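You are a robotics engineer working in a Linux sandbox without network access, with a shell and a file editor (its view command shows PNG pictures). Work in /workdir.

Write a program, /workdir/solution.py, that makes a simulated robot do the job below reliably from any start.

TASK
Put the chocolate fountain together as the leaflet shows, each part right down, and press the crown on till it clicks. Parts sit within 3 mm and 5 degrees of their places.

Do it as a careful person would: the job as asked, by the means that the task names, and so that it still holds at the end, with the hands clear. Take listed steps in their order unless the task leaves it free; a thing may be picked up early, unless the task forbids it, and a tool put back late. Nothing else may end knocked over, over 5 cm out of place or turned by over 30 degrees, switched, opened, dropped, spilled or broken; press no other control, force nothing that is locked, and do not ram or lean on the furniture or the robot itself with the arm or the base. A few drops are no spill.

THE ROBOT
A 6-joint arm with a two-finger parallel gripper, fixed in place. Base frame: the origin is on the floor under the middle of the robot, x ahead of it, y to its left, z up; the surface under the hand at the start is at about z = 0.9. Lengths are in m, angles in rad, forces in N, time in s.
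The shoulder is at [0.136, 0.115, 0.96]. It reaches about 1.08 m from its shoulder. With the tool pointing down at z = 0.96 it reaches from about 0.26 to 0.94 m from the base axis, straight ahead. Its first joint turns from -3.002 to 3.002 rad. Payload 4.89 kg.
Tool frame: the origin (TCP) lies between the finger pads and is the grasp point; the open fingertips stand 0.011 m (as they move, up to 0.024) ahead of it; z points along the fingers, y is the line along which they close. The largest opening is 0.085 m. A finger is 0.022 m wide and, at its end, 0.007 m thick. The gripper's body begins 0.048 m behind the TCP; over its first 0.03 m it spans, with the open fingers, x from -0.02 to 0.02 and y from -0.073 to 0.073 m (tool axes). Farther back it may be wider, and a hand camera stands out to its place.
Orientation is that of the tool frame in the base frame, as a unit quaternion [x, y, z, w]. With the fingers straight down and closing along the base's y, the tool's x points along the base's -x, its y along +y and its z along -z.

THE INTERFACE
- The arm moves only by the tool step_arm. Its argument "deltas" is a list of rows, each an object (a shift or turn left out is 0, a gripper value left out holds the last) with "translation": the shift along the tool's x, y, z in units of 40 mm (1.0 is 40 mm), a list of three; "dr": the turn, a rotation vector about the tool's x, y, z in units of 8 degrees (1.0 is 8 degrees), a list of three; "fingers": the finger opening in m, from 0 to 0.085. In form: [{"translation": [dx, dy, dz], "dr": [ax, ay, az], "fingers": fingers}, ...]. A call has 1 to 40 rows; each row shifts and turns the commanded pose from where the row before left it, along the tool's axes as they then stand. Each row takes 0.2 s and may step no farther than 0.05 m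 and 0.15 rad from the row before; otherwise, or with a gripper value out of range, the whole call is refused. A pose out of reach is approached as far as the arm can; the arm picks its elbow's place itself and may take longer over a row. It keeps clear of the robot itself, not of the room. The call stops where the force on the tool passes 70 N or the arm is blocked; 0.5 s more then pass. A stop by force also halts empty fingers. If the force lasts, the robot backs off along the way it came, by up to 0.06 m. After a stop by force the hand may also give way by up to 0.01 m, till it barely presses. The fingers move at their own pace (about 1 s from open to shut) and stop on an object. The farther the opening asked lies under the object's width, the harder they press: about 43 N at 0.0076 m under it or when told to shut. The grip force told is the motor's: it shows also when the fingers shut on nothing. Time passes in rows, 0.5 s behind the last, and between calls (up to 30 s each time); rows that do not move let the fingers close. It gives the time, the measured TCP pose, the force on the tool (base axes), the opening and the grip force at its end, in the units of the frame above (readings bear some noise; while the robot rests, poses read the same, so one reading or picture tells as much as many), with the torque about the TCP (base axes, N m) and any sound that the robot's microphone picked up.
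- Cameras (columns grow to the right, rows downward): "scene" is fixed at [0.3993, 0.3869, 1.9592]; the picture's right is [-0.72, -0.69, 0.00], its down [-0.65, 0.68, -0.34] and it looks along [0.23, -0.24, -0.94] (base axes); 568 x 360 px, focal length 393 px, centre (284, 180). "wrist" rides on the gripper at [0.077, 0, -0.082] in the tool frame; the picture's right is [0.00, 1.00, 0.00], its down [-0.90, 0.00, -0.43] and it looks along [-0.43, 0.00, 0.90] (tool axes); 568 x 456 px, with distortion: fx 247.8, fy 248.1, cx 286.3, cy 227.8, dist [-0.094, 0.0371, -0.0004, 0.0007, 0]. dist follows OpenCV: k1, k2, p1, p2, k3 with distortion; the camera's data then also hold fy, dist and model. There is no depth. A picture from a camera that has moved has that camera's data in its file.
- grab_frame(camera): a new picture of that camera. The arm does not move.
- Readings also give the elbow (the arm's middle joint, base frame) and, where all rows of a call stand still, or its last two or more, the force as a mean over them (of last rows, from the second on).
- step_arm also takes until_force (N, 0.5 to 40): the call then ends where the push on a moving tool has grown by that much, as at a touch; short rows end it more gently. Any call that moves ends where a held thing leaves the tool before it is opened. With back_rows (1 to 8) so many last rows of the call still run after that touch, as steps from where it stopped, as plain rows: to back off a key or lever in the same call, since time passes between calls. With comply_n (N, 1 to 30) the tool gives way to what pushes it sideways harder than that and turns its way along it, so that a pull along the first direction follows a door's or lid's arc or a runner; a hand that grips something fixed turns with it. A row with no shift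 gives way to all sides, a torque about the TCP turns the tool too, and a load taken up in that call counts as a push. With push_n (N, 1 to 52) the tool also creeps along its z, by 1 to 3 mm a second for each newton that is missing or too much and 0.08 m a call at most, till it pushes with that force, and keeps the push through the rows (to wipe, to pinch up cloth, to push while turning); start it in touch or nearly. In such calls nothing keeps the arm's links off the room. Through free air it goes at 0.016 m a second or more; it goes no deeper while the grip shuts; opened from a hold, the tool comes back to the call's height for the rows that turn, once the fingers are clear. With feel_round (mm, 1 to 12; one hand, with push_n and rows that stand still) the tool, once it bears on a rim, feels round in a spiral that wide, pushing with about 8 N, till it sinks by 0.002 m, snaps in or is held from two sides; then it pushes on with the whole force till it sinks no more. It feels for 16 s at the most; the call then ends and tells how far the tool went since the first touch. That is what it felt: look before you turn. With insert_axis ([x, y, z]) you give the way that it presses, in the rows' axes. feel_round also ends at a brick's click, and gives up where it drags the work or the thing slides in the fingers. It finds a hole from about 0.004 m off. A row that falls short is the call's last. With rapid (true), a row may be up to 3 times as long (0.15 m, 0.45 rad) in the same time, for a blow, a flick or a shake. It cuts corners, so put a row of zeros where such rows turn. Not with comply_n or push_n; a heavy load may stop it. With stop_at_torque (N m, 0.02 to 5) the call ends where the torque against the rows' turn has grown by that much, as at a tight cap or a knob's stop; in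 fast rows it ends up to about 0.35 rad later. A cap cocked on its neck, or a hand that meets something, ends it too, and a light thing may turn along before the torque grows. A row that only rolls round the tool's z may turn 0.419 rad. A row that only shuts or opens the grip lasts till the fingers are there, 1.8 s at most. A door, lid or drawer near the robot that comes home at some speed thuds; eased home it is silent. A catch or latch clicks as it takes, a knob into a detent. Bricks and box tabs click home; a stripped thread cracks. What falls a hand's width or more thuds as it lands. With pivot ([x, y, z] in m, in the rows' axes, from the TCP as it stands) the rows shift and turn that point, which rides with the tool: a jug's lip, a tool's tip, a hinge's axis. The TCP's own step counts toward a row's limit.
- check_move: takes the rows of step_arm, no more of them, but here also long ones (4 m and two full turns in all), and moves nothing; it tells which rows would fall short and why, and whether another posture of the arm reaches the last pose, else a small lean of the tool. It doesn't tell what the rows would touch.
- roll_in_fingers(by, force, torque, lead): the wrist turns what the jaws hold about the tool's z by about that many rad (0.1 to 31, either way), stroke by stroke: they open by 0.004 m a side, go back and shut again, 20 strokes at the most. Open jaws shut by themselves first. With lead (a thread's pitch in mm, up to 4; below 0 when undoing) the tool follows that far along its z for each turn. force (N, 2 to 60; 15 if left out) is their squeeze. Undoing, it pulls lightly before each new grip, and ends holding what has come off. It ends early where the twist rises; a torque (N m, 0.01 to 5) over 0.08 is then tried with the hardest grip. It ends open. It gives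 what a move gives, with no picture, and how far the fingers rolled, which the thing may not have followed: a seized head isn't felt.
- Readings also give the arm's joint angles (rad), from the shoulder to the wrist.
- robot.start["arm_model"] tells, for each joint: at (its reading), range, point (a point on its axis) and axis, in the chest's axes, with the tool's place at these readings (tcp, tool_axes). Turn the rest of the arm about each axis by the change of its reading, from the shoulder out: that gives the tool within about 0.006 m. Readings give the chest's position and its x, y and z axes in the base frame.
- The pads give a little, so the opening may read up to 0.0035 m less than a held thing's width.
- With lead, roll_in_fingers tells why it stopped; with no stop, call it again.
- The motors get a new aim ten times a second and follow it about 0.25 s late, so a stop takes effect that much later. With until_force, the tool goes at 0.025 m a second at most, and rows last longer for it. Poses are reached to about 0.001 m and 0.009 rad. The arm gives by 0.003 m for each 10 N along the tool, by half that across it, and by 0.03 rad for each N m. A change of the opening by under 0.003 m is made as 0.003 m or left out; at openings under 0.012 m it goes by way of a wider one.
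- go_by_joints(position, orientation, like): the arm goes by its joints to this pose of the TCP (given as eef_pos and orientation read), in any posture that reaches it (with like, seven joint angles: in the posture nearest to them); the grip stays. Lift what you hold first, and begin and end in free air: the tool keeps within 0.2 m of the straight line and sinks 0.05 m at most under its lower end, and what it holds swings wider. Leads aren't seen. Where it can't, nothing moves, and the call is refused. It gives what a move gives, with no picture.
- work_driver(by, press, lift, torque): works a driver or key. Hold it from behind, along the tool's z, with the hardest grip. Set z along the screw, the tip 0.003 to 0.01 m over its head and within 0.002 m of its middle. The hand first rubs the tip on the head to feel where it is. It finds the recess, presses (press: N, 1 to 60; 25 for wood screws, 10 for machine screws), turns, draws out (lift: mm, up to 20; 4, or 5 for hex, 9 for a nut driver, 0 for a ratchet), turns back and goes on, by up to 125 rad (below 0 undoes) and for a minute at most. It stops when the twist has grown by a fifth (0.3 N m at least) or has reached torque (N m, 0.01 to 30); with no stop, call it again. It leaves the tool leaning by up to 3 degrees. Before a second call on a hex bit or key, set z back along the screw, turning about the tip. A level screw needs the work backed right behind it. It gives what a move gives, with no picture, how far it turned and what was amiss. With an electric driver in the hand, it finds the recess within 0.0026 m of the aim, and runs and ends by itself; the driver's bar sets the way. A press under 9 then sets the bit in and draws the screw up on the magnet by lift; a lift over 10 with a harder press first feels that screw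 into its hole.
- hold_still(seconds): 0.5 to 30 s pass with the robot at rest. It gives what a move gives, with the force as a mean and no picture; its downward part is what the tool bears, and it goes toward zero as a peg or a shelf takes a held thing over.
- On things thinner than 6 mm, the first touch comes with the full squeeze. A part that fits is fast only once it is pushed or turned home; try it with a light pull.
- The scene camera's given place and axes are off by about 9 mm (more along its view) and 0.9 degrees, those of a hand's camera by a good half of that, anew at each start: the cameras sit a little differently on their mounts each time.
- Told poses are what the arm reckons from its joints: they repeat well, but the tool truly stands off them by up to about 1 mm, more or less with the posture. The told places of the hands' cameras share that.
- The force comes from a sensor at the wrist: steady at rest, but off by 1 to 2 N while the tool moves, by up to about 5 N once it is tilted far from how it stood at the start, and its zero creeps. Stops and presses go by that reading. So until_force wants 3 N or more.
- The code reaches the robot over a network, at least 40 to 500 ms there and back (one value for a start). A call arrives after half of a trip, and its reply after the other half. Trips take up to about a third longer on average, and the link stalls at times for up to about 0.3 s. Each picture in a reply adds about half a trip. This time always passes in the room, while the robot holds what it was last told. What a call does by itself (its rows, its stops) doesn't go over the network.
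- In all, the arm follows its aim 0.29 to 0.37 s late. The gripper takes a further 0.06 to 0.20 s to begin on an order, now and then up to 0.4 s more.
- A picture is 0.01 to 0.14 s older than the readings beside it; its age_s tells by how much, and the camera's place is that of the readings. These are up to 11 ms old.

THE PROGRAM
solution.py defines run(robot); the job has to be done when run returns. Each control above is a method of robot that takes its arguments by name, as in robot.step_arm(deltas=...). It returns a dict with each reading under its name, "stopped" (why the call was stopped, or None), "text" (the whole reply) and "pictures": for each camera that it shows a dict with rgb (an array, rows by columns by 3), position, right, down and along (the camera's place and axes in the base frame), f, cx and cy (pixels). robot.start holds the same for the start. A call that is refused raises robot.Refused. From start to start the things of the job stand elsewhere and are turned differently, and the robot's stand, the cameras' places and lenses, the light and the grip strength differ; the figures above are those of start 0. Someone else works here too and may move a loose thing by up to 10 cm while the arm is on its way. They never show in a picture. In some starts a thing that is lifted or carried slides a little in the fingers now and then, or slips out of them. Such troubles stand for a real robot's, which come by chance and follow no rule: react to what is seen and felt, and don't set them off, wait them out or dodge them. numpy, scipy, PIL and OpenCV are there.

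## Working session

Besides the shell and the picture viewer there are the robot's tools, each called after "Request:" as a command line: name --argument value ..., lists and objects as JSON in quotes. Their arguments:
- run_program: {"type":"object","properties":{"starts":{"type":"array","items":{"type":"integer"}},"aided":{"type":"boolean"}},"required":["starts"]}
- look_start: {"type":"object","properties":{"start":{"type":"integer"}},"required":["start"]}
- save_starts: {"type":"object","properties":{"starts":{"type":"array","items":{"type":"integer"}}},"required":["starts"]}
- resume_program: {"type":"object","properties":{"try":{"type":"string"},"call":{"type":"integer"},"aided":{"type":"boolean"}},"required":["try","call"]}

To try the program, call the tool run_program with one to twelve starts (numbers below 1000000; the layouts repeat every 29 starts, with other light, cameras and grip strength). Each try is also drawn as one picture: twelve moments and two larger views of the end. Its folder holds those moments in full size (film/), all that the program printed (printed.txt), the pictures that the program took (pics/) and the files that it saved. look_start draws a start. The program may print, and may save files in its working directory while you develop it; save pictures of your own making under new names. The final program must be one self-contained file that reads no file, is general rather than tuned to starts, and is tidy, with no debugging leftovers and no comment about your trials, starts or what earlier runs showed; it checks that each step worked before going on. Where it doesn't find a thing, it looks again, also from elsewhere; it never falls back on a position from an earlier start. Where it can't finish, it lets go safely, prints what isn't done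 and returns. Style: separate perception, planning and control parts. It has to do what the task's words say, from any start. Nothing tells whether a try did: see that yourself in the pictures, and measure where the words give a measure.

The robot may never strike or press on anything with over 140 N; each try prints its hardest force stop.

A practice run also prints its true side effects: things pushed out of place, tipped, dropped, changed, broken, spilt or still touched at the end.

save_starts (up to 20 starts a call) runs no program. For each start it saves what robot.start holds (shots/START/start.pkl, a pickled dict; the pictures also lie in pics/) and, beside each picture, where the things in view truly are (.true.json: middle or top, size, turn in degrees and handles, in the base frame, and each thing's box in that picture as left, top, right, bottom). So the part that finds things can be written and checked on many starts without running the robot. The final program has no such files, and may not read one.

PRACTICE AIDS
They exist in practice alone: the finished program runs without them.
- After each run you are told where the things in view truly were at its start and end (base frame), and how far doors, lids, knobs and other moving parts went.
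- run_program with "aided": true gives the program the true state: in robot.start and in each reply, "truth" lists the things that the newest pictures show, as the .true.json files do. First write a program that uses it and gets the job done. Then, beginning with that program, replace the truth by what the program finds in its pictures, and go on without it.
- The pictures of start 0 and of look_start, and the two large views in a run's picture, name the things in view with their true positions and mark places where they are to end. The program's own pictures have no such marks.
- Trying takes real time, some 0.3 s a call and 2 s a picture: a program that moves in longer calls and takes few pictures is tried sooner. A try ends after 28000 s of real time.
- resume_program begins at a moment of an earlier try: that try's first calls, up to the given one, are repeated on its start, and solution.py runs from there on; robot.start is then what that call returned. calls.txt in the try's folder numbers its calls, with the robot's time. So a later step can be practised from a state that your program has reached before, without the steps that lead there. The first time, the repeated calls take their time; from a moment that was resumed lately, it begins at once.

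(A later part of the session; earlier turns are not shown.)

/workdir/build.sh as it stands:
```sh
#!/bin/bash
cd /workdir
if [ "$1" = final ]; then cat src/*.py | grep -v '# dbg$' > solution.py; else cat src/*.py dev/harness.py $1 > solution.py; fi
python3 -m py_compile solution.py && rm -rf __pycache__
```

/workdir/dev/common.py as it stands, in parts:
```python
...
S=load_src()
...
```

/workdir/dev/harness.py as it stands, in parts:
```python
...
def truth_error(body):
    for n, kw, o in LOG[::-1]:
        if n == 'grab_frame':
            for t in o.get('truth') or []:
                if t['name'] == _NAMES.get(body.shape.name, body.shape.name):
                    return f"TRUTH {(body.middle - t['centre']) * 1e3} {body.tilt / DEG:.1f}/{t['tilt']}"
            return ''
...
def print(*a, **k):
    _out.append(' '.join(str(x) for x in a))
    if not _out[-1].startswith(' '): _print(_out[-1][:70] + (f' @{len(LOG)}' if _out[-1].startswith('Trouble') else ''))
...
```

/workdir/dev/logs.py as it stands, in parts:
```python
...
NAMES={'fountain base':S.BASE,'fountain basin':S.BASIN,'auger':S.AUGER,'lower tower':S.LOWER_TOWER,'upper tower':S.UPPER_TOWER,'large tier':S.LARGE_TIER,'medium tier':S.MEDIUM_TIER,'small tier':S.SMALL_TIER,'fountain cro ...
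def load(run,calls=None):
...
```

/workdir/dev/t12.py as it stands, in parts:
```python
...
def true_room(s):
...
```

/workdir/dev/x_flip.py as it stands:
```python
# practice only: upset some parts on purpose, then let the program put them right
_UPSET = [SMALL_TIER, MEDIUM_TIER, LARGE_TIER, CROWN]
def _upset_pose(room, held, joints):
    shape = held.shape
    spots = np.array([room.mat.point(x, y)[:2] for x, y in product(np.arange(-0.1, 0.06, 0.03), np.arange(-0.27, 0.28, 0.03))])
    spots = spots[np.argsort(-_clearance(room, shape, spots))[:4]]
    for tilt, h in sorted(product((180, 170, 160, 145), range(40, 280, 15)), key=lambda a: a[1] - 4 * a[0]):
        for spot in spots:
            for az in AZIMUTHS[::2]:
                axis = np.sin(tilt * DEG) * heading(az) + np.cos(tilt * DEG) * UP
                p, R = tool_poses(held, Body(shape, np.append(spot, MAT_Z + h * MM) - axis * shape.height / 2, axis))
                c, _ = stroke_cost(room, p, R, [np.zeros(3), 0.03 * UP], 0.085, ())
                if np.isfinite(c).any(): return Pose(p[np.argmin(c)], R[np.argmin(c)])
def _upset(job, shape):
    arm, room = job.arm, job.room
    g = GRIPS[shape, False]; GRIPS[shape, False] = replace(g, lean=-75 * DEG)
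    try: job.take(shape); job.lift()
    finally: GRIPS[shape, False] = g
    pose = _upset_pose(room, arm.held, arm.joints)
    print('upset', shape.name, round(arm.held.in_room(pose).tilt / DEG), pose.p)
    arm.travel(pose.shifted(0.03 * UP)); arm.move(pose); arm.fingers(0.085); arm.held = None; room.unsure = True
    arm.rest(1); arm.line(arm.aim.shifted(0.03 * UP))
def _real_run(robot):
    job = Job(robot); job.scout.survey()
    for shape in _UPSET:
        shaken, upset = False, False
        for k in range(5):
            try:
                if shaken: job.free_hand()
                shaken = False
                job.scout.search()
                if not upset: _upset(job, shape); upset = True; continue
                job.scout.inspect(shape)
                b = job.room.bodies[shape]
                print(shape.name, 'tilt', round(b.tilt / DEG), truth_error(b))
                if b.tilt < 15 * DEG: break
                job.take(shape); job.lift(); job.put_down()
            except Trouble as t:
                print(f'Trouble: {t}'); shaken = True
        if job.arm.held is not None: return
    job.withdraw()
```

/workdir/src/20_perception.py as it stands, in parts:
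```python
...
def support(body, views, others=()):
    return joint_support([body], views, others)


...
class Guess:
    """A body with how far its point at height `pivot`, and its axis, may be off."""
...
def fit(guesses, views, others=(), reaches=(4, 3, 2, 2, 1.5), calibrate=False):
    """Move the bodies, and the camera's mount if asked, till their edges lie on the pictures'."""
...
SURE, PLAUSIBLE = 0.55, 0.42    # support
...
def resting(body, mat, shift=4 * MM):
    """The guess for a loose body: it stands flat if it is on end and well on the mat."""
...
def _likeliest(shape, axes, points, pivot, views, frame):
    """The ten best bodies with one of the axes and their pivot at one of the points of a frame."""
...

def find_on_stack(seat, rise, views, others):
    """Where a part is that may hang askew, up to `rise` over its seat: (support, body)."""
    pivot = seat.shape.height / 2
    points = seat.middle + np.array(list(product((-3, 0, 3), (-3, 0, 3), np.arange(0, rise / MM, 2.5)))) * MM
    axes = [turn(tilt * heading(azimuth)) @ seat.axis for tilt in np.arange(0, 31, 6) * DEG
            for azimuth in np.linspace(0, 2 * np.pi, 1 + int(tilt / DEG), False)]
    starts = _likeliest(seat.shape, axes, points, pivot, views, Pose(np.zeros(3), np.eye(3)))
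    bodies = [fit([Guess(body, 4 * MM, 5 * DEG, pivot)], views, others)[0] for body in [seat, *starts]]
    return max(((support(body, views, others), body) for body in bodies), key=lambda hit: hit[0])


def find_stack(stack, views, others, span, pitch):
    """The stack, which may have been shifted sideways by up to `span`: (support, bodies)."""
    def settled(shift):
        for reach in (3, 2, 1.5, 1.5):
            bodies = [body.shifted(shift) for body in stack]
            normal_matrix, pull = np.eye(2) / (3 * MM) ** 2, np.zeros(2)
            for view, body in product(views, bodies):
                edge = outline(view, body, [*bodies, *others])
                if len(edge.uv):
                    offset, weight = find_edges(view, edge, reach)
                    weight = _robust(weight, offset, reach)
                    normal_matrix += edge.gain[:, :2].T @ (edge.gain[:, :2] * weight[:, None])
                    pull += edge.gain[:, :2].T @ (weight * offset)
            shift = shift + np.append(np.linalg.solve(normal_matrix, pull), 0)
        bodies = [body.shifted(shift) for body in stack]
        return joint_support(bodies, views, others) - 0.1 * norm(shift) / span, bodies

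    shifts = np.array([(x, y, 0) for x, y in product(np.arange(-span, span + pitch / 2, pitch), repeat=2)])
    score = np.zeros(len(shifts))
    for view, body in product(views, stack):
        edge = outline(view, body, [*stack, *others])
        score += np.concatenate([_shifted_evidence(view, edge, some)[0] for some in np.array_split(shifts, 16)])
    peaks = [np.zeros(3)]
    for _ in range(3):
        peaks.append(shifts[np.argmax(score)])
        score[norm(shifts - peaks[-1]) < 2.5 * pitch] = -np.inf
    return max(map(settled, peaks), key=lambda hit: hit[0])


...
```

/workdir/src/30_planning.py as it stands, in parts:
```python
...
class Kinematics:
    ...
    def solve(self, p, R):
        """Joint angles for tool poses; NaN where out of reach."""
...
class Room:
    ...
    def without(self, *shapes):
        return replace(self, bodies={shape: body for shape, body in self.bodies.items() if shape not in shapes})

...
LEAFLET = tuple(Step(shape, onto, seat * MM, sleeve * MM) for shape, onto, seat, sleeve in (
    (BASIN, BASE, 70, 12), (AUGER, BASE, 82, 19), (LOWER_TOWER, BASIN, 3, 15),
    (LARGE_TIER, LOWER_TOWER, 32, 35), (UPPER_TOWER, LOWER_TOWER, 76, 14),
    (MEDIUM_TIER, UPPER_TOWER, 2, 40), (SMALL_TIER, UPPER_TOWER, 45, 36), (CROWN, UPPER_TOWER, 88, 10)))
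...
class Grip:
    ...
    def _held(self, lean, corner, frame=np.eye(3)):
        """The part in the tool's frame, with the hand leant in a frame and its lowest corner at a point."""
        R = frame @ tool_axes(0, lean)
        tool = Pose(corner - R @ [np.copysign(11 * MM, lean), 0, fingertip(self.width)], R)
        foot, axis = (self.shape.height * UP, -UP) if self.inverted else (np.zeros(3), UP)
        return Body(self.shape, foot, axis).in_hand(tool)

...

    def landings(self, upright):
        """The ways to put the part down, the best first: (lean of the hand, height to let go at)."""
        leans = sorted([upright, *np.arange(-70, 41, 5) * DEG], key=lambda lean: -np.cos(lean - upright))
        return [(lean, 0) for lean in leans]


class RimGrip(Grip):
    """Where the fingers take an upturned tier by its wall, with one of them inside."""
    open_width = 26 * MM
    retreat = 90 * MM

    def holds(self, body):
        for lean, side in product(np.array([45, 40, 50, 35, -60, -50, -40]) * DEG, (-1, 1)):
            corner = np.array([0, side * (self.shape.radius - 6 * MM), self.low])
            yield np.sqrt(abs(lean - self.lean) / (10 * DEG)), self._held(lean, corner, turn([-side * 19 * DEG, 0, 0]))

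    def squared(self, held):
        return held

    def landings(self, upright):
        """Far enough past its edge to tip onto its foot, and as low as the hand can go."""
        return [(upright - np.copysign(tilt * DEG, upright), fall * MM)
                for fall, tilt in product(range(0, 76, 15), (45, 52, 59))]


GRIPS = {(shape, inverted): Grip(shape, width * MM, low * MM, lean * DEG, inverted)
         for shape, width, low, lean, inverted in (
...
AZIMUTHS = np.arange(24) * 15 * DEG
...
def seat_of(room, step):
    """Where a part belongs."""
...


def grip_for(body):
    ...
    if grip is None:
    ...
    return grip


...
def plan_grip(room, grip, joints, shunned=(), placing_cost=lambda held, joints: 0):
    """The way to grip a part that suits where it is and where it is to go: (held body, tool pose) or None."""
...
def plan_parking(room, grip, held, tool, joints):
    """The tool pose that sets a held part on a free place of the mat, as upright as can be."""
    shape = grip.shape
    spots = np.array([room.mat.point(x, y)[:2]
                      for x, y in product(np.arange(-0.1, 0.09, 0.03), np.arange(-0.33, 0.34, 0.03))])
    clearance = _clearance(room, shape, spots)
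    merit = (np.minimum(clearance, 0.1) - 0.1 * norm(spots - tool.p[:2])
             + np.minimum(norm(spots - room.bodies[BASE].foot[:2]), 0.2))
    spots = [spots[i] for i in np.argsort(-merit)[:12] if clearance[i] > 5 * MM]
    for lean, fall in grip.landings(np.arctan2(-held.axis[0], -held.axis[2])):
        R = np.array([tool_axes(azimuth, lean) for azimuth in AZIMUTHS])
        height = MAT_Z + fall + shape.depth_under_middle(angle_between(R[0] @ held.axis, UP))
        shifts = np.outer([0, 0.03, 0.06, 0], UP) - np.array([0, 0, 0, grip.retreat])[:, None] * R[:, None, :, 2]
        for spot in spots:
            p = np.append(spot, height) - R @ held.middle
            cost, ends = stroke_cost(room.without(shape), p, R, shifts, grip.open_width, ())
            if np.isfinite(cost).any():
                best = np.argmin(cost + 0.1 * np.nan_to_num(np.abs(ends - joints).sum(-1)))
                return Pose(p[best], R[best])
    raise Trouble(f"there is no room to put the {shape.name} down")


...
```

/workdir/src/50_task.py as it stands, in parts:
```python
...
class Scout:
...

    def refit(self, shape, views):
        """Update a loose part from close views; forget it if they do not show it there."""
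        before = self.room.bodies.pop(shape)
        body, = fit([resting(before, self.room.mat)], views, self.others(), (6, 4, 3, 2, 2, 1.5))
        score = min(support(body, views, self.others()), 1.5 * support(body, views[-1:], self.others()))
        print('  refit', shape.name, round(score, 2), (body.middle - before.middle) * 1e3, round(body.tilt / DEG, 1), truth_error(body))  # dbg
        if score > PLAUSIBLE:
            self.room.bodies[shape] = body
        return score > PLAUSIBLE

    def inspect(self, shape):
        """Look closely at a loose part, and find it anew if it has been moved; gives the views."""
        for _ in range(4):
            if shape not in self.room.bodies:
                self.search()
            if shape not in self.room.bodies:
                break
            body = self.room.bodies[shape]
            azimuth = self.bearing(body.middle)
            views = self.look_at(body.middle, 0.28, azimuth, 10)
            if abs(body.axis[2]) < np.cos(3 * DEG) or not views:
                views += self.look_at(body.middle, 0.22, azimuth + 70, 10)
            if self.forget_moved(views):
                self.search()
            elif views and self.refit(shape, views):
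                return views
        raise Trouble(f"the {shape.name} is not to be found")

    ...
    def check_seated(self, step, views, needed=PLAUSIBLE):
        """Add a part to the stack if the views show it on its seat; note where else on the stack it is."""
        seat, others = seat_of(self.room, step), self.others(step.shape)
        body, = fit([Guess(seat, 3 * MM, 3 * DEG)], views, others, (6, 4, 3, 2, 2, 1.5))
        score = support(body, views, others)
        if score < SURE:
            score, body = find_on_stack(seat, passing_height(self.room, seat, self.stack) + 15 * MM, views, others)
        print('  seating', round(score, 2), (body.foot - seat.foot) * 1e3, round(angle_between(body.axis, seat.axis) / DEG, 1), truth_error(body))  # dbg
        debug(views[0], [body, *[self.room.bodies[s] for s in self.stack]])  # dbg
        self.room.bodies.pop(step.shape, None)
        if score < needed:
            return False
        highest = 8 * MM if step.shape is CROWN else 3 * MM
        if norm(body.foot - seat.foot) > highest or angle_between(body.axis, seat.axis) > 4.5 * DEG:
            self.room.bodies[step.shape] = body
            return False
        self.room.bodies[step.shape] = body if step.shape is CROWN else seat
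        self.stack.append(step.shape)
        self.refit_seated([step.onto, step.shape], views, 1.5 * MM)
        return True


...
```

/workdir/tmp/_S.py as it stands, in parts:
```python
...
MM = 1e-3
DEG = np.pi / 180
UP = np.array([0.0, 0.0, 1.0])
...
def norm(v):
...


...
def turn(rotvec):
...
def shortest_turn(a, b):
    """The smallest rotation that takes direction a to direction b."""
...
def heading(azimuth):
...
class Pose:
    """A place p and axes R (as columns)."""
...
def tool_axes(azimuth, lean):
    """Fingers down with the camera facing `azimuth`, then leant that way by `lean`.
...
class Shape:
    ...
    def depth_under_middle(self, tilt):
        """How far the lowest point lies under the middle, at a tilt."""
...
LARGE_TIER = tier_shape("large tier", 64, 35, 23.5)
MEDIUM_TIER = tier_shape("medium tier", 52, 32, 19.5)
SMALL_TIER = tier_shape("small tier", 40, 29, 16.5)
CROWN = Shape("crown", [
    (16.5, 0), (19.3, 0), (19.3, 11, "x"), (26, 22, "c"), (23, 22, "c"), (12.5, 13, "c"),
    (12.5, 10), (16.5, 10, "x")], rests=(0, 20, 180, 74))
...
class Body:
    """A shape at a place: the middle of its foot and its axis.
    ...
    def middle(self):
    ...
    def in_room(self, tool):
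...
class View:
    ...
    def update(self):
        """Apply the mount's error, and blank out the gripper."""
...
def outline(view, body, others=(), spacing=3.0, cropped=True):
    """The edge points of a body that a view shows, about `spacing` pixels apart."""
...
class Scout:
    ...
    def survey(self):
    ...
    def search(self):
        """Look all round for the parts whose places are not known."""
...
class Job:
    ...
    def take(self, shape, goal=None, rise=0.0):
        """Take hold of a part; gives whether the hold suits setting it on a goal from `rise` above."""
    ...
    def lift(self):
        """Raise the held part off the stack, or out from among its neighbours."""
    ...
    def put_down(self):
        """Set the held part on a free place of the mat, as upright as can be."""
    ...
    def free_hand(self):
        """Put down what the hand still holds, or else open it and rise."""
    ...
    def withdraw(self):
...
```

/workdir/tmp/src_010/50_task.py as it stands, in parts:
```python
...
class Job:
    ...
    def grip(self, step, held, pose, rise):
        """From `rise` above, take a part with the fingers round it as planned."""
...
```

```bash
cd /workdir && grep -v '^     ' runs/018_start7/dbg.txt | cut -c1-150 | sed -n '14,75p'; grep -A6 'tip' runs/018_start1/dbg.txt | cut -c1-150 | head; cat tmp/dm.py; python3 tmp/dm.py 018_start7 0,1,2,3,4,5,6,7 4 0.33
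```

```text
  grip lean -70 z [-0.66  0.66 -0.34] False
  refit medium tier 0.53 [-0.36 -1.19 -0.01] 0.0 TRUTH [ 3.78  2.89 -0.01] 0.0/0
  at grip [ 0.53 -0.26 -0.35] [-3.7 -2.   0.7]
  closed 43.9 [-3.72 -2.02  0.72]
upset medium tier 145 [0.65 0.11 0.99]
 search ['medium tier']
  refit medium tier 0.78 [-0.19 -0.18  0.67] 180.0 TRUTH [ 0.84  2.19 -0.09] 180.0/180
medium tier tilt 180 TRUTH [ 0.84  2.19 -0.09] 180.0/180
  refit medium tier 0.76 [-0.22 -0.35  0.02] 180.0 TRUTH [ 0.62  1.85 -0.07] 180.0/180
  grip lean -135 z [ 0.74 -0.05 -0.67] False
  refit medium tier 0.79 [-0.54 -1.07  0.07] 179.9 TRUTH [ 0.08  0.78 -0.  ] 179.9/180
  at grip [ 0.34 -0.13 -0.67] [-0.8  0.   0.9]
  closed 4.1 [-0.65  0.08  0.79]
  tip [ 0.62 -0.02  1.02] tilt 61 z [ 0.94  0.25 -0.24] open 4.1000000000000005 #0 @89 #1 @93
 search ['medium tier']
  refit medium tier 0.72 [0.16 4.47 0.6 ] 169.6 TRUTH [-0.06 -2.95 -2.02] 169.6/166
medium tier tilt 170 TRUTH [-0.06 -2.95 -2.02] 169.6/166
  refit medium tier 0.84 [ 0.    2.37 -0.59] 164.7 TRUTH [-0.06 -0.58 -2.61] 164.7/166
  grip lean -135 z [ 0.64 -0.03 -0.77] False
  refit medium tier 0.68 [-0.16  0.06  0.3 ] 163.8 TRUTH [-0.22 -0.52 -2.31] 163.8/166
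  at grip [-0.8  -0.67  0.36] [-0.5  0.7  0.4]
  closed 4.1 [-0.77  0.5   1.16]
  tip [ 0.62 -0.02  1.02] tilt 61 z [ 0.94  0.25 -0.24] open 3.6 #2 @124 #3 @128
 search ['medium tier']
  refit medium tier 0.76 [ 0.44 -0.16  2.28] 180.0 TRUTH [-0.15  0.66  0.04] 180.0/180
medium tier tilt 180 TRUTH [-0.15  0.66  0.04] 180.0/180
  refit medium tier 0.77 [0.11 0.16 0.  ] 180.0 TRUTH [-0.05  0.82  0.04] 180.0/180
  grip lean -135 z [ 0.74 -0.05 -0.67] False
  refit medium tier 0.78 [ 0.22 -0.83  0.2 ] 180.0 TRUTH [ 0.17 -0.01  0.24] 180.0/180
  at grip [-0.46 -0.78 -0.26] [-0.4 -0.1  0.3]
  closed 4.1 [-0.61 -0.05  0.5 ]
  tip [ 0.62 -0.02  1.02] tilt 61 z [ 0.94  0.25 -0.24] open 4.1000000000000005 #4 @155 #5 @159
 search ['medium tier']
  refit medium tier 0.78 [-0.25 -0.42  1.63] 180.0 TRUTH [-0.11  0.82  0.02] 180.0/180
medium tier tilt 180 TRUTH [-0.11  0.82  0.02] 180.0/180
  refit medium tier 0.75 [-0.29  0.04 -0.  ] 180.0 TRUTH [-0.4   0.86  0.02] 180.0/180
  grip lean -135 z [ 0.7  -0.24 -0.67] False
  refit medium tier 0.8 [ 0.25 -0.56  0.13] 179.9 TRUTH [-0.15  0.3   0.15] 179.9/180
  at grip [ 0.48 -0.23 -0.36] [-0.7 -0.5  0.9]
  closed 4.3 [-0.78 -0.2   0.8 ]
  tip [ 0.62 -0.02  1.02] tilt 61 z [ 0.94  0.25 -0.24] open 4.3 #6 @186 #7 @190
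 search ['medium tier']
  refit large tier 0.73 [0.34 0.53 0.01] 0.0 TRUTH [0.33 0.74 0.46] 0.0/0
  grip lean -60 z [ 0.61 -0.61 -0.5 ] False
  refit large tier 0.79 [-0.47 -0.6  -0.03] 0.0 TRUTH [-0.14  0.14  0.43] 0.0/0
  at grip [-0.29  0.22  0.24] [-0.5 -0.2  0.6]
  closed 51.1 [-0.55  0.12  0.8 ]
upset large tier 145 [0.78 0.1  1.07]
Trouble: there is no clear way for the arm
  held [-0.25  0.04  0.62] 0.2 0.8 0.82  open 51.1 TRUTH [ 0.1   0.87 -0.37] 0.2/0 #8 @216
  park [0.82 0.09 0.95] tilt 0
  held [-0.65  0.24  0.65] 0.2 0.81 0.83  open 51.1 TRUTH [0.24 0.66 0.34] 0.3/0 #9 @218
  refit large tier 0.7 [ 0.86  0.61 -0.11] 0.0 TRUTH [0.65 1.17 0.45] 0.0/0
  grip lean -55 z [ 0.71 -0.41 -0.57] False
  refit large tier 0.79 [-0.37 -0.48 -0.  ] 0.0 TRUTH [0.27 0.69 0.45] 0.0/0
  at grip [-0.27 -1.22 -0.06] [-0.3  0.4  1. ]
  closed 52.8 [-0.54  0.34  1.15]
upset large tier 160 [0.64 0.48 1.15]
[call 236 heard: thud]
gone: lower tower
gone: upper tower
 search ['large tier', 'lower tower', 'upper tower']
  tip [ 0.55 -0.13  0.95] tilt 61 z [ 0.69  0.69 -0.24] open 4.0 #0 @94 #1 @98
     seen basin 0.89
     seen large tier 0.81
     seen lower tower 0.73
     seen upper tower 0.52
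     seen crown 0.71
     seen auger 0.71
import sys,cv2,numpy as np,glob
run=sys.argv[1];idx=[int(x) for x in sys.argv[2].split(',')];cols=int(sys.argv[3]) if len(sys.argv)>3 else 3
ims=[cv2.imread(f'/workdir/runs/{run}/dbg_{i:02d}.jpg') for i in idx]
ims=[im[20:720,218:918] for im in ims]
if len(sys.argv)>4: ims=[cv2.resize(i,None,fx=float(sys.argv[4]),fy=float(sys.argv[4]),interpolation=cv2.INTER_AREA) for i in ims]
while len(ims)%cols: ims.append(ims[0]*0)
cv2.imwrite('/workdir/tmp/a.png',np.vstack([np.hstack(ims[i:i+cols]) for i in range(0,len(ims),cols)]))
```

View /workdir/tmp/a.png

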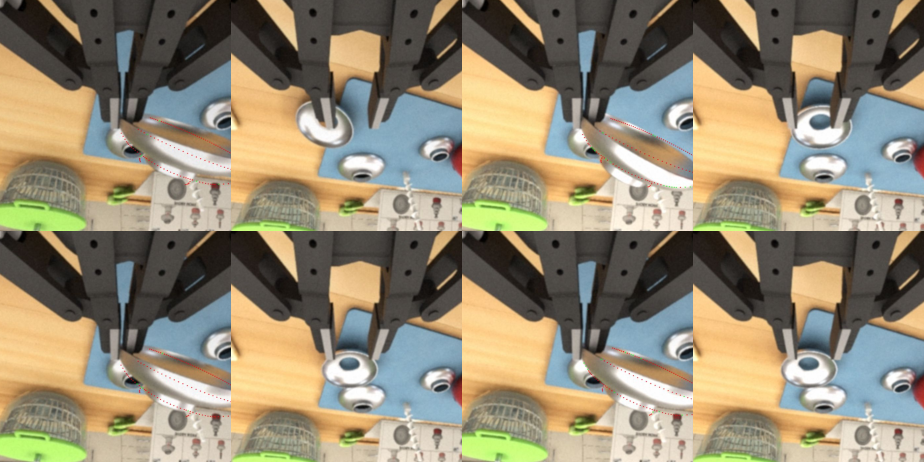

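```bash
cd /workdir && python3 - <<'EOF'
p='src/30_planning.py'
s=open(p).read()
old=s[s.index('    def landings(self, upright):\n        """The ways'):s.index('class RimGrip')]
new='''    def landings(self, held):
        """The ways to put a held body down, the best first: (tool axes, height to let go at)."""
        upright = np.arctan2(-held.axis[0], -held.axis[2])
        leans = sorted([upright, *np.arange(-70, 41, 5) * DEG], key=lambda lean: -np.cos(lean - upright))
        return [(tool_axes(0, lean), 0) for lean in leans]


'''
s=s.replace(old,new)
old=s[s.index('    def landings(self, upright):\n        """Far'):s.index('GRIPS = {')]
new='''    def landings(self, held):
        """Far enough past its edge to tip onto its foot, or else upturned as it is."""
        x, y, z = held.axis
        roll, upright = turn([0, 0, -np.arctan(y / x)]), -np.copysign(np.arccos(-z), x)
        return [(tool_axes(0, upright - np.copysign(tilt * DEG, upright)) @ roll, fall * MM)
                for fall, tilt in product((0, 8, 16), (45, 51, 57, 62))] + [(shortest_turn(held.axis, -UP), 0)]


'''
s=s.replace(old,new)
s=s.replace("np.array([45, 40, 50, 35, -60, -50, -40]) * DEG","np.array([50, 45, 40, 15, -15, -45]) * DEG")
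s=s.replace("yield np.sqrt(abs(lean - self.lean) / (10 * DEG)), self._held(","yield abs(lean - self.lean) / (8 * DEG), self._held(")
s=s.replace('''    for lean, fall in grip.landings(np.arctan2(-held.axis[0], -held.axis[2])):
        R = np.array([tool_axes(azimuth, lean) for azimuth in AZIMUTHS])
''','''    for axes, fall in grip.landings(held):
        R = turn(AZIMUTHS[:, None] * UP) @ axes
''')
s=s.replace("np.argsort(-merit)[:12] if","np.argsort(-merit)[:24] if")
open(p,'w').write(s)

p='src/20_perception.py'
s=open(p).read()
old=s[s.index('def find_on_stack('):s.index('def find_stack(')]
new='''def find_askew(near, rise, views, others):
    """Where a part is that may hang or lean, up to `rise` over a body: (support, body)."""
    pivot = near.shape.height / 2
    points = near.middle + np.array(list(product((-3, 0, 3), (-3, 0, 3), np.arange(0, rise / MM, 2.5)))) * MM
    axes = [shortest_turn(UP, near.axis) @ turn(tilt * heading(azimuth)) @ UP for tilt in np.arange(0, 31, 6) * DEG
            for azimuth in np.linspace(0, 2 * np.pi, 1 + int(tilt / DEG), False)]
    starts = _likeliest(near.shape, axes, points, pivot, views, Pose(np.zeros(3), np.eye(3)))
    bodies = [fit([Guess(body, 4 * MM, 5 * DEG, pivot)], views, others)[0] for body in [near, *starts]]
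    return max(((support(body, views, others), body) for body in bodies), key=lambda hit: hit[0])


'''
s=s.replace(old,new)
open(p,'w').write(s)

p='src/50_task.py'
s=open(p).read()
s=s.replace("find_on_stack","find_askew")
old=s[s.index('    def refit(self, shape, views):'):s.index('    def inspect(')]
new='''    def refit(self, shape, views):
        """Update a loose part from close views; forget it if they do not show it there."""
        before, others = self.room.bodies.pop(shape), self.others()
        body, = fit([resting(before, self.room.mat)], views, others, (6, 4, 3, 2, 2, 1.5))
        score = support(body, views, others)
        if score < SURE + 0.08 and len(views) > 1:
            askew_score, askew = find_askew(before, 15 * MM, views, others)
            print('  askew', round(score, 2), round(askew_score, 2))  # dbg
            if askew_score > max(SURE, score + 0.1):
                score, body = askew_score, askew
        score = min(score, 1.5 * support(body, views[-1:], others))
        print('  refit', shape.name, round(score, 2), (body.middle - before.middle) * 1e3, round(body.tilt / DEG, 1), truth_error(body))  # dbg
        if score > PLAUSIBLE:
            self.room.bodies[shape] = body
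        return score > PLAUSIBLE

'''
s=s.replace(old,new)
open(p,'w').write(s)
EOF
grep -n "others = self.room.bodies.pop" src/50_task.py; cd dev && python3 - <<'EOF'
from t12 import *
for s in (0,7,20):
  st,room=true_room(s)
  j=room.kinematics.solve(np.array(st['eef_pos']),Rotation.from_quat(st['orientation']).as_matrix())
  for sh in (S.LARGE_TIER,S.MEDIUM_TIER,S.SMALL_TIER):
    if sh is S.LARGE_TIER:
        for step in S.LEAFLET[:3]: room.bodies[step.shape]=S.seat_of(room,step)
    b=room.bodies[sh]; room.bodies[sh]=S.Body(sh,b.top,-S.UP)
    g=S.grip_for(room.bodies[sh]); t=time.time()
    held,pose=S.plan_grip(room,g,j)
    p=S.plan_parking(room.without(sh),g,held,pose,j)
    h=held.in_room(p)
    print(sh.name,pose.R[:,2],'park',p.p,p.R[:,2],round(h.tilt/S.DEG),round((h.middle[2]-sh.depth_under_middle(h.tilt)-S.MAT_Z)*1e3),round(time.time()-t,1))
    room.bodies[sh]=b
EOF
```

```text
110:        before, others = self.room.bodies.pop(shape), self.others()
large tier [ 0.74 -0.05 -0.67] park [ 0.83 -0.05  0.98] [ 0.81  0.47 -0.34] 62 0 0.3
medium tier [ 0.7  -0.24 -0.67] park [0.72 0.34 0.97] [-0.48  0.84 -0.26] 57 0 0.2
small tier [ 0.33  0.67 -0.67] park [0.79 0.04 0.96] [ 0.47  0.81 -0.34] 62 0 0.2
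large tier [ 0.42 -0.62 -0.67] park [0.77 0.49 0.98] [-0.24  0.91 -0.34] 62 0 0.3
medium tier [ 0.73 -0.14 -0.67] park [0.57 0.11 0.97] [ 0.66  0.66 -0.34] 62 0 0.3
small tier [ 0.74  0.05 -0.67] park [0.79 0.47 0.97] [-0.24  0.91 -0.34] 62 8 0.5
large tier [ 0.49 -0.56 -0.67] park [0.66 0.07 0.98] [-0.48  0.84 -0.26] 57 0 0.2
medium tier [-0.42 -0.62 -0.67] park [0.65 0.09 0.97] [-0.48  0.84 -0.26] 57 0 0.2
small tier [ 0.73 -0.14 -0.67] park [0.59 0.05 0.95] [-0.68  0.68 -0.26] 57 0 0.2
```

```bash
cd /workdir && python3 - <<'EOF'
p='dev/x_flip.py'
s=open(p).read()
s=s.replace("def _upset_pose(room, held, joints):","def _upset_pose(room, held, joints, tilts=(145,)):")
s=s.replace("(180, 170, 160, 145), range(40, 280, 15))","tilts, range(40, 280, 10))")
s=s.replace("def _upset(job, shape):","def _upset(job, shape, k):").replace("_upset_pose(room, arm.held, arm.joints)","_upset_pose(room, arm.held, arm.joints, [(115, 130, 145, 105)[k]])")
s=s.replace("print('upset'","print(' upset'")
s=s.replace("_UPSET = [SMALL_TIER, MEDIUM_TIER, LARGE_TIER, CROWN]","_UPSET = [SMALL_TIER, MEDIUM_TIER, LARGE_TIER]")
s=s[:s.index('def _real_run')]+'''def _real_run(robot):
    job = Job(robot); job.scout.survey()
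    for shape in _UPSET:
        shaken, upsets, turned = False, 0, False
        for k in range(7):
            try:
                if shaken: job.free_hand()
                shaken = False
                job.scout.search()
                b = job.room.bodies.get(shape)
                if b is None: print('lost'); return
                if b.tilt < 15 * DEG:
                    if turned: print(shape.name, 'righted', truth_error(b))
                    if turned or upsets > 3: break
                    upsets += 1; _upset(job, shape, upsets - 1); continue
                print(shape.name, 'tilt', round(b.tilt / DEG), truth_error(b))
                job.take(shape); job.lift(); job.put_down(); turned = True
            except Trouble as t:
                print(f'Trouble: {t}'); shaken = True
        if job.arm.held is not None: return
    job.withdraw()
'''
open(p,'w').write(s)
EOF
./build.sh dev/x_flip.py
```

```text
(no output)
```

Request:
run_program --starts '[7,1,20]' --aided true

```text
start 7: the program ran to its end; ended at 703 s after 331 calls; force stops 0; side effects: none; picture: runs/019_start7/film.png
truly, at the start (base frame, m): fountain base middle [0.677, 0.33, 0.958], turned -110.0 degrees; fountain basin middle [0.802, 0.629, 0.925], turned -91.0 degrees; auger middle [0.821, 0.209, 0.984], turned -91.0 degrees; lower tower middle [0.752, 0.489, 0.953], turned -168.0 degrees; upper tower middle [0.647, 0.601, 0.957], turned -91.0 degrees; large tier middle [0.819, 0.074, 0.925], turned -91.0 degrees; medium tier middle [0.651, 0.135, 0.924], turned -86.0 degrees; small tier middle [0.655, 0.501, 0.922], turned -91.0 degrees; fountain crown middle [0.611, 0.698, 0.919], turned -156.0 degrees
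truly, at the end (base frame, m): fountain base middle [0.677, 0.33, 0.958], turned -110.0 degrees; fountain basin middle [0.802, 0.629, 0.925], turned -91.0 degrees; auger middle [0.821, 0.209, 0.984], turned -91.0 degrees; lower tower middle [0.752, 0.489, 0.953], turned -168.0 degrees; upper tower middle [0.647, 0.601, 0.957], turned -91.0 degrees; large tier middle [0.823, 0.025, 0.925], turned -176.0 degrees; medium tier middle [0.705, 0.089, 0.924], turned 56.0 degrees; small tier middle [0.652, 0.51, 0.922], turned -91.0 degrees; fountain crown middle [0.611, 0.698, 0.919], turned -156.0 degrees
truly, parts that move: spinner basket turns from 0 (shut) to 360 (open) degrees: 0 at the start, 0 to 0 on the way, 0 at the end; salad spinner lid turns from 0 (shut) to 100 (open) degrees: -0 at the start, -0 to -0 on the way, -0 at the end; salad spinner crank turns from 0 (shut) to 360 (open) degrees: 0 at the start, 0 to 0 on the way, 0 at the end
Trouble: there is no clear way for the arm @28
Trouble: there is no clear way for the arm @47
Trouble: there is no clear way for the arm @65
Trouble: there is no clear way for the arm @83
medium tier tilt 177 TRUTH [ 1.22  2.05 -0.71] 177.4/180
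medium tier righted TRUTH [-0.22  0.84 -2.51] 4.6/7
Trouble: there is no clear way for the arm @158
large tier tilt 178 TRUTH [-0.62  2.19 -1.07] 178.5/180
large tier tilt 180 TRUTH [ 2.86 -0.56 -3.5 ] 179.8/180
large tier tilt 180 TRUTH [ 1.42  0.66 -2.97] 179.5/180
large tier tilt 180 TRUTH [ 1.62 -0.63 -2.91] 179.5/180
large tier tilt 179 TRUTH [ 0.99 -0.1  -3.04] 179.3/180

start 1: the program ran to its end; ended at 697 s after 315 calls; force stops 0; side effects: none; picture: runs/019_start1/film.png
truly, at the start (base frame, m): fountain base middle [0.699, 0.154, 0.958], turned -78.0 degrees; fountain basin middle [0.734, 0.476, 0.925], turned -178.0 degrees; auger middle [0.785, 0.02, 0.984], turned -90.0 degrees; lower tower middle [0.585, 0.0, 0.953], turned 148.0 degrees; upper tower middle [0.836, 0.256, 0.957], turned -156.0 degrees; large tier middle [0.785, -0.115, 0.925], turned -90.0 degrees; medium tier middle [0.632, -0.13, 0.924], turned -132.0 degrees; small tier middle [0.546, 0.257, 0.921], turned -79.0 degrees; fountain crown middle [0.549, 0.537, 0.917], turned -79.0 degrees
truly, at the end (base frame, m): fountain base middle [0.7, 0.151, 0.958], turned -76.0 degrees; fountain basin middle [0.734, 0.476, 0.925], turned -178.0 degrees; auger middle [0.785, 0.02, 0.984], turned -91.0 degrees; lower tower middle [0.585, 0.0, 0.953], turned 148.0 degrees; upper tower middle [0.836, 0.256, 0.957], turned -156.0 degrees; large tier middle [0.727, -0.204, 0.925], turned 53.0 degrees; medium tier middle [0.549, -0.186, 0.922], turned 146.0 degrees; small tier middle [0.61, 0.294, 0.922], turned 171.0 degrees; fountain crown middle [0.549, 0.537, 0.917], turned -79.0 degrees
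truly, parts that move: salad spinner lid turns from 0 (shut) to 100 (open) degrees: -0 at the start, -0 to -0 on the way, -0 at the end; spinner basket turns from 0 (shut) to 360 (open) degrees: 0 at the start, 0 to 0 on the way, 0 at the end; salad spinner crank turns from 0 (shut) to 360 (open) degrees: 0 at the start, 0 to 0 on the way, 0 at the end
Trouble: the fingers missed the small tier @54
Trouble: the small tier has been moved @63
small tier tilt 177 TRUTH [-0.38 -0.3   2.8 ] 177.4/180
small tier tilt 176 TRUTH [1.25 0.41 0.02] 176.4/180
small tier tilt 177 TRUTH [ 0.44 -0.62  2.54] 177.1/180
small tier righted TRUTH [-0.3  -1.26  0.84] 6.0/0
medium tier tilt 179 TRUTH [-0.99  1.1  -1.97] 178.9/180
medium tier tilt 178 TRUTH [-1.66 -0.82 -2.42] 178.1/180
medium tier righted TRUTH [ 0.27 -0.11 -1.37] 7.1/6
large tier tilt 179 TRUTH [-0.87  0.33 -1.19] 179.5/180
large tier righted TRUTH [ 0.36 -0.94 -0.51] 0.9/0

start 20: the program ran to its end; ended at 467 s after 218 calls; force stops 0; side effects: none; picture: runs/019_start20/film.png
truly, at the start (base frame, m): fountain base middle [0.765, 0.258, 0.958], turned -58.0 degrees; fountain basin middle [0.761, 0.587, 0.925], turned 16.0 degrees; auger middle [0.785, 0.07, 0.984], turned -90.0 degrees; lower tower middle [0.671, 0.015, 0.953], turned -65.0 degrees; upper tower middle [0.587, 0.239, 0.957], turned -4.0 degrees; large tier middle [0.785, -0.065, 0.925], turned -90.0 degrees; medium tier middle [0.603, -0.111, 0.924], turned -41.0 degrees; small tier middle [0.591, 0.34, 0.922], turned 19.0 degrees; fountain crown middle [0.571, 0.436, 0.919], turned -11.0 degrees
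truly, at the end (base frame, m): fountain base middle [0.765, 0.258, 0.958], turned -58.0 degrees; fountain basin middle [0.762, 0.588, 0.925], turned 16.0 degrees; auger middle [0.785, 0.07, 0.984], turned -90.0 degrees; lower tower middle [0.671, 0.015, 0.953], turned -65.0 degrees; upper tower middle [0.584, 0.236, 0.957], turned -2.0 degrees; large tier middle [0.543, -0.109, 0.924], turned 145.0 degrees; medium tier middle [0.704, 0.482, 0.931], turned 106.0 degrees; small tier middle [0.579, 0.088, 0.922], turned -66.0 degrees; fountain crown middle [0.571, 0.436, 0.919], turned -11.0 degrees
truly, parts that move: salad spinner lid turns from 0 (shut) to 100 (open) degrees: -0 at the start, -0 to -0 on the way, -0 at the end; spinner basket turns from 0 (shut) to 360 (open) degrees: 0 at the start, 0 to 0 on the way, 0 at the end; salad spinner crank turns from 0 (shut) to 360 (open) degrees: 0 at the start, 0 to 0 on the way, 0 at the end
small tier tilt 176 TRUTH [0.65 0.79 1.54] 176.3/180
small tier righted TRUTH [ 1.45 -0.11 -1.29] 2.4/0
medium tier tilt 178 TRUTH [-0.76  0.88  0.51] 177.8/180
medium tier righted TRUTH [-2.06 -0.21 -7.66] 6.4/157
Trouble: stopped in row 5: the held thing left the tool; the commanded @142
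large tier tilt 177 TRUTH [ 1.81 -0.62 -2.4 ] 176.7/180
large tier righted TRUTH [-0.06 -2.05 -3.18] 5.0/6
```

```bash
cd /workdir && for r in 019_start7 019_start1 019_start20; do echo == $r; grep -E '^  tip|tier (tilt|righted)|detect .*tier' runs/$r/dbg.txt | cut -c1-110 | awk 'NR>3' | grep -v detect; done; grep -B12 'fingers missed' runs/019_start1/dbg.txt | cut -c1-130
```

```text
== 019_start7
medium tier tilt 177 TRUTH [ 1.22  2.05 -0.71] 177.4/180
  tip [0.71 0.17 0.97] tilt 62 z [-0.47  0.81 -0.34] open 4.1000000000000005 #8 @131 #9 @135
medium tier righted TRUTH [-0.22  0.84 -2.51] 4.6/7
large tier tilt 178 TRUTH [-0.62  2.19 -1.07] 178.5/180
  tip [0.76 0.36 0.99] tilt 62 z [ 0.24  0.91 -0.34] open 4.1000000000000005 #12 @203 #13 @207
large tier tilt 180 TRUTH [ 2.86 -0.56 -3.5 ] 179.8/180
  tip [0.76 0.42 0.96] tilt 180 z [ 0.32  0.25 -0.91] open 1.9 #14 @233 #15 @237
large tier tilt 180 TRUTH [ 1.42  0.66 -2.97] 179.5/180
  tip [0.8  0.09 0.96] tilt 180 z [ 0.69 -0.03 -0.73] open 3.1 #16 @263 #17 @267
large tier tilt 180 TRUTH [ 1.62 -0.63 -2.91] 179.5/180
  tip [0.8  0.09 0.96] tilt 180 z [ 0.69 -0.02 -0.73] open 2.4 #18 @293 #19 @297
large tier tilt 179 TRUTH [ 0.99 -0.1  -3.04] 179.3/180
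  tip [0.8  0.09 0.96] tilt 180 z [ 0.69 -0.02 -0.72] open 1.9 #20 @323 #21 @327
== 019_start1
small tier tilt 177 TRUTH [-0.38 -0.3   2.8 ] 177.4/180
  tip [0.64 0.31 0.96] tilt 62 z [ 0.24  0.91 -0.34] open 4.4 #0 @91 #1 @95
small tier tilt 176 TRUTH [1.25 0.41 0.02] 176.4/180
  tip [0.64 0.31 0.96] tilt 62 z [ 0.24  0.91 -0.34] open 3.5 #2 @122 #3 @126
small tier tilt 177 TRUTH [ 0.44 -0.62  2.54] 177.1/180
  tip [0.64 0.31 0.96] tilt 62 z [ 0.24  0.91 -0.34] open 4.4 #4 @151 #5 @155
small tier righted TRUTH [-0.3  -1.26  0.84] 6.0/0
medium tier tilt 179 TRUTH [-0.99  1.1  -1.97] 178.9/180
  tip [ 0.55 -0.12  0.97] tilt 57 z [ 0.68  0.68 -0.26] open 4.4 #6 @208 #7 @212
medium tier tilt 178 TRUTH [-1.66 -0.82 -2.42] 178.1/180
  tip [ 0.59 -0.21  0.97] tilt 62 z [ 0.91  0.24 -0.34] open 4.8 #8 @240 #9 @244
medium tier righted TRUTH [ 0.27 -0.11 -1.37] 7.1/6
large tier tilt 179 TRUTH [-0.87  0.33 -1.19] 179.5/180
  tip [ 0.7  -0.13  0.98] tilt 62 z [ 0.81  0.47 -0.35] open 4.0 #10 @297 #11 @301
large tier righted TRUTH [ 0.36 -0.94 -0.51] 0.9/0
== 019_start20
small tier tilt 176 TRUTH [0.65 0.79 1.54] 176.3/180
  tip [0.61 0.08 0.96] tilt 62 z [ 0.66  0.66 -0.34] open 4.1000000000000005 #0 @56 #1 @60
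small tier righted TRUTH [ 1.45 -0.11 -1.29] 2.4/0
medium tier tilt 178 TRUTH [-0.76  0.88  0.51] 177.8/180
  tip [0.67 0.54 0.97] tilt 57 z [-0.48  0.84 -0.26] open 3.7 #2 @112 #3 @116
medium tier righted TRUTH [-2.06 -0.21 -7.66] 6.4/157
large tier tilt 177 TRUTH [ 1.81 -0.62 -2.4 ] 176.7/180
  tip [ 0.59 -0.18  0.99] tilt 62 z [ 0.91  0.24 -0.35] open 3.1 #4 @197 #5 @201
large tier righted TRUTH [-0.06 -2.05 -3.18] 5.0/6
     seen crown 0.72
     seen auger 0.71
 search ['small tier']
     detect small tier True 0.56
     seen basin 0.85
     seen crown 0.7
     seen small tier 0.57
  refit small tier 0.58 [ 1.17 -0.33  0.06] 0.0 TRUTH [-0.7   0.18  0.5 ] 0.0/180
  grip lean -60 z [ 0.22  0.84 -0.5 ] False
  refit small tier 0.65 [ 0.65 -0.81 -0.02] 0.0 TRUTH [-0.05 -0.63  0.47] 0.0/180
  at grip [ 1.88 -0.52 -1.32] [ 0.6  1.4 -2.8]
  closed 0.0 [ 0.68  1.49 -3.51]
Trouble: the fingers missed the small tier
```

```bash
cd /workdir && python3 - <<'EOF'
import cv2,numpy as np
L=[('019_start7',12),('019_start7',13),('019_start7',14),('019_start7',16),('019_start1',0),('019_start1',1),('019_start1',2),('019_start1',3),('019_start1',6),('019_start1',7),('019_start20',2),('019_start20',3)]
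ims=[]
for r,i in L:
    im=cv2.imread(f'runs/{r}/dbg_{i:02d}.jpg')[200:912,150:1000]
    im=cv2.resize(im,None,fx=.38,fy=.38,interpolation=cv2.INTER_AREA)
    cv2.putText(im,f'{r[4:]} #{i}',(4,16),0,.55,(0,0,255),2); ims.append(im)
cv2.imwrite('tmp/a.png',np.vstack([np.hstack(ims[i:i+4]) for i in range(0,12,4)]))
EOF
```

```text
(no output)
```

View /workdir/tmp/a.png

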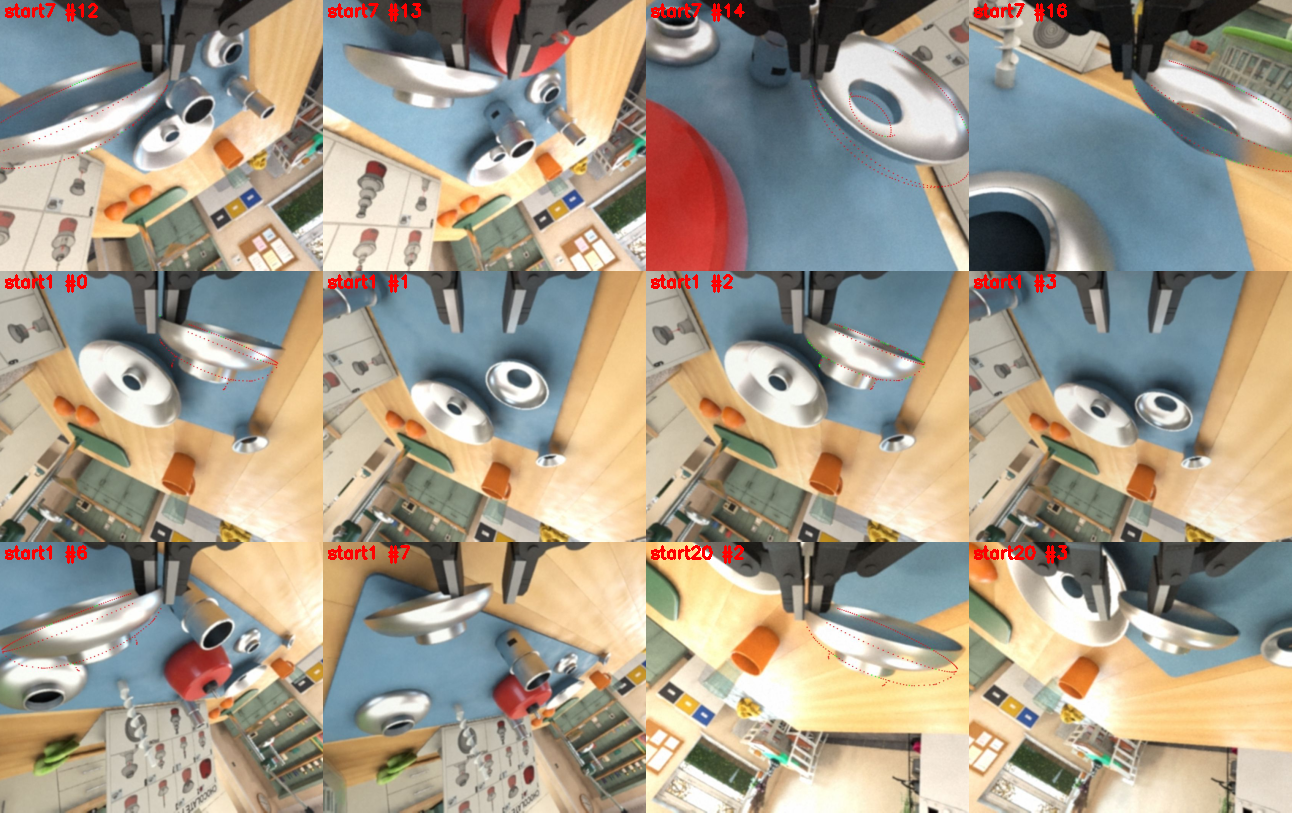

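```bash
cd /workdir/dev && cat > t13.py <<'EOF'
from logs import *
import re
from multiprocessing import Pool
def one(run):
    out=[]
    start,log,views,scene=load(run)
    m=re.search(r'mount \[(.*)\]',open(f'/workdir/runs/{run}/dbg.txt').read())
    views[0].mount.error=np.array(m.group(1).split(),float)/[1e3,1e3,1e3,57.3,57.3,57.3]
    for v in views: v.update()
    prev={}
    for v in views[::2]:
        if v.opening<0.08: continue
        T=[t for t in v.truth or [] if t['name'] in NAMES]
        B=[S.Body(NAMES[t['name']],np.array(t['centre'])-S.UP*np.cos(t['tilt']*S.DEG)*NAMES[t['name']].height/2,S.UP*(1 if t['tilt']<90 else -1)) for t in T if t['tilt'] in(0,180)]
        for b in B:
            if np.pi not in b.shape.rests or b.middle[2]>0.96 or np.linalg.norm(v.eye-b.middle)>0.31: continue
            if len(S.outline(v,b,B).uv)<0.9*len(S.outline(v,b,cropped=False).uv): continue
            sc=[]
            for c in (b,S.Body(b.shape,b.top,-b.axis)):
                f,=S.fit([S.Guess(c,np.array([4,4,.2])*1e-3,.1*S.DEG)],[v],B,(6,4,3,2,2,1.5)); sc.append(S.support(f,[v],B))
            out.append((b.shape.name,int(b.axis[2]),*sc))
    return out
R=['019_start7','019_start1','019_start20','018_start1','018_start7','014_start10','014_start17','014_start20','014_start25','013_start14','013_start13','016_start47']
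res=sum(Pool(4).map(one,R),[])
for k in sorted({r[:2] for r in res}):
    a=np.array([r[2:] for r in res if r[:2]==k]); d=a[:,0]-a[:,1]
    print(k,len(a),'true',np.percentile(a[:,0],[0,10,50]),'false',np.percentile(a[:,1],[50,90,100]),'diff',np.percentile(d,[0,10,50]))
EOF
time python3 t13.py
```

```text
Still running in the background as job /tmp/bash_jobs.1000/668e6531dcda (pid 12676).
```

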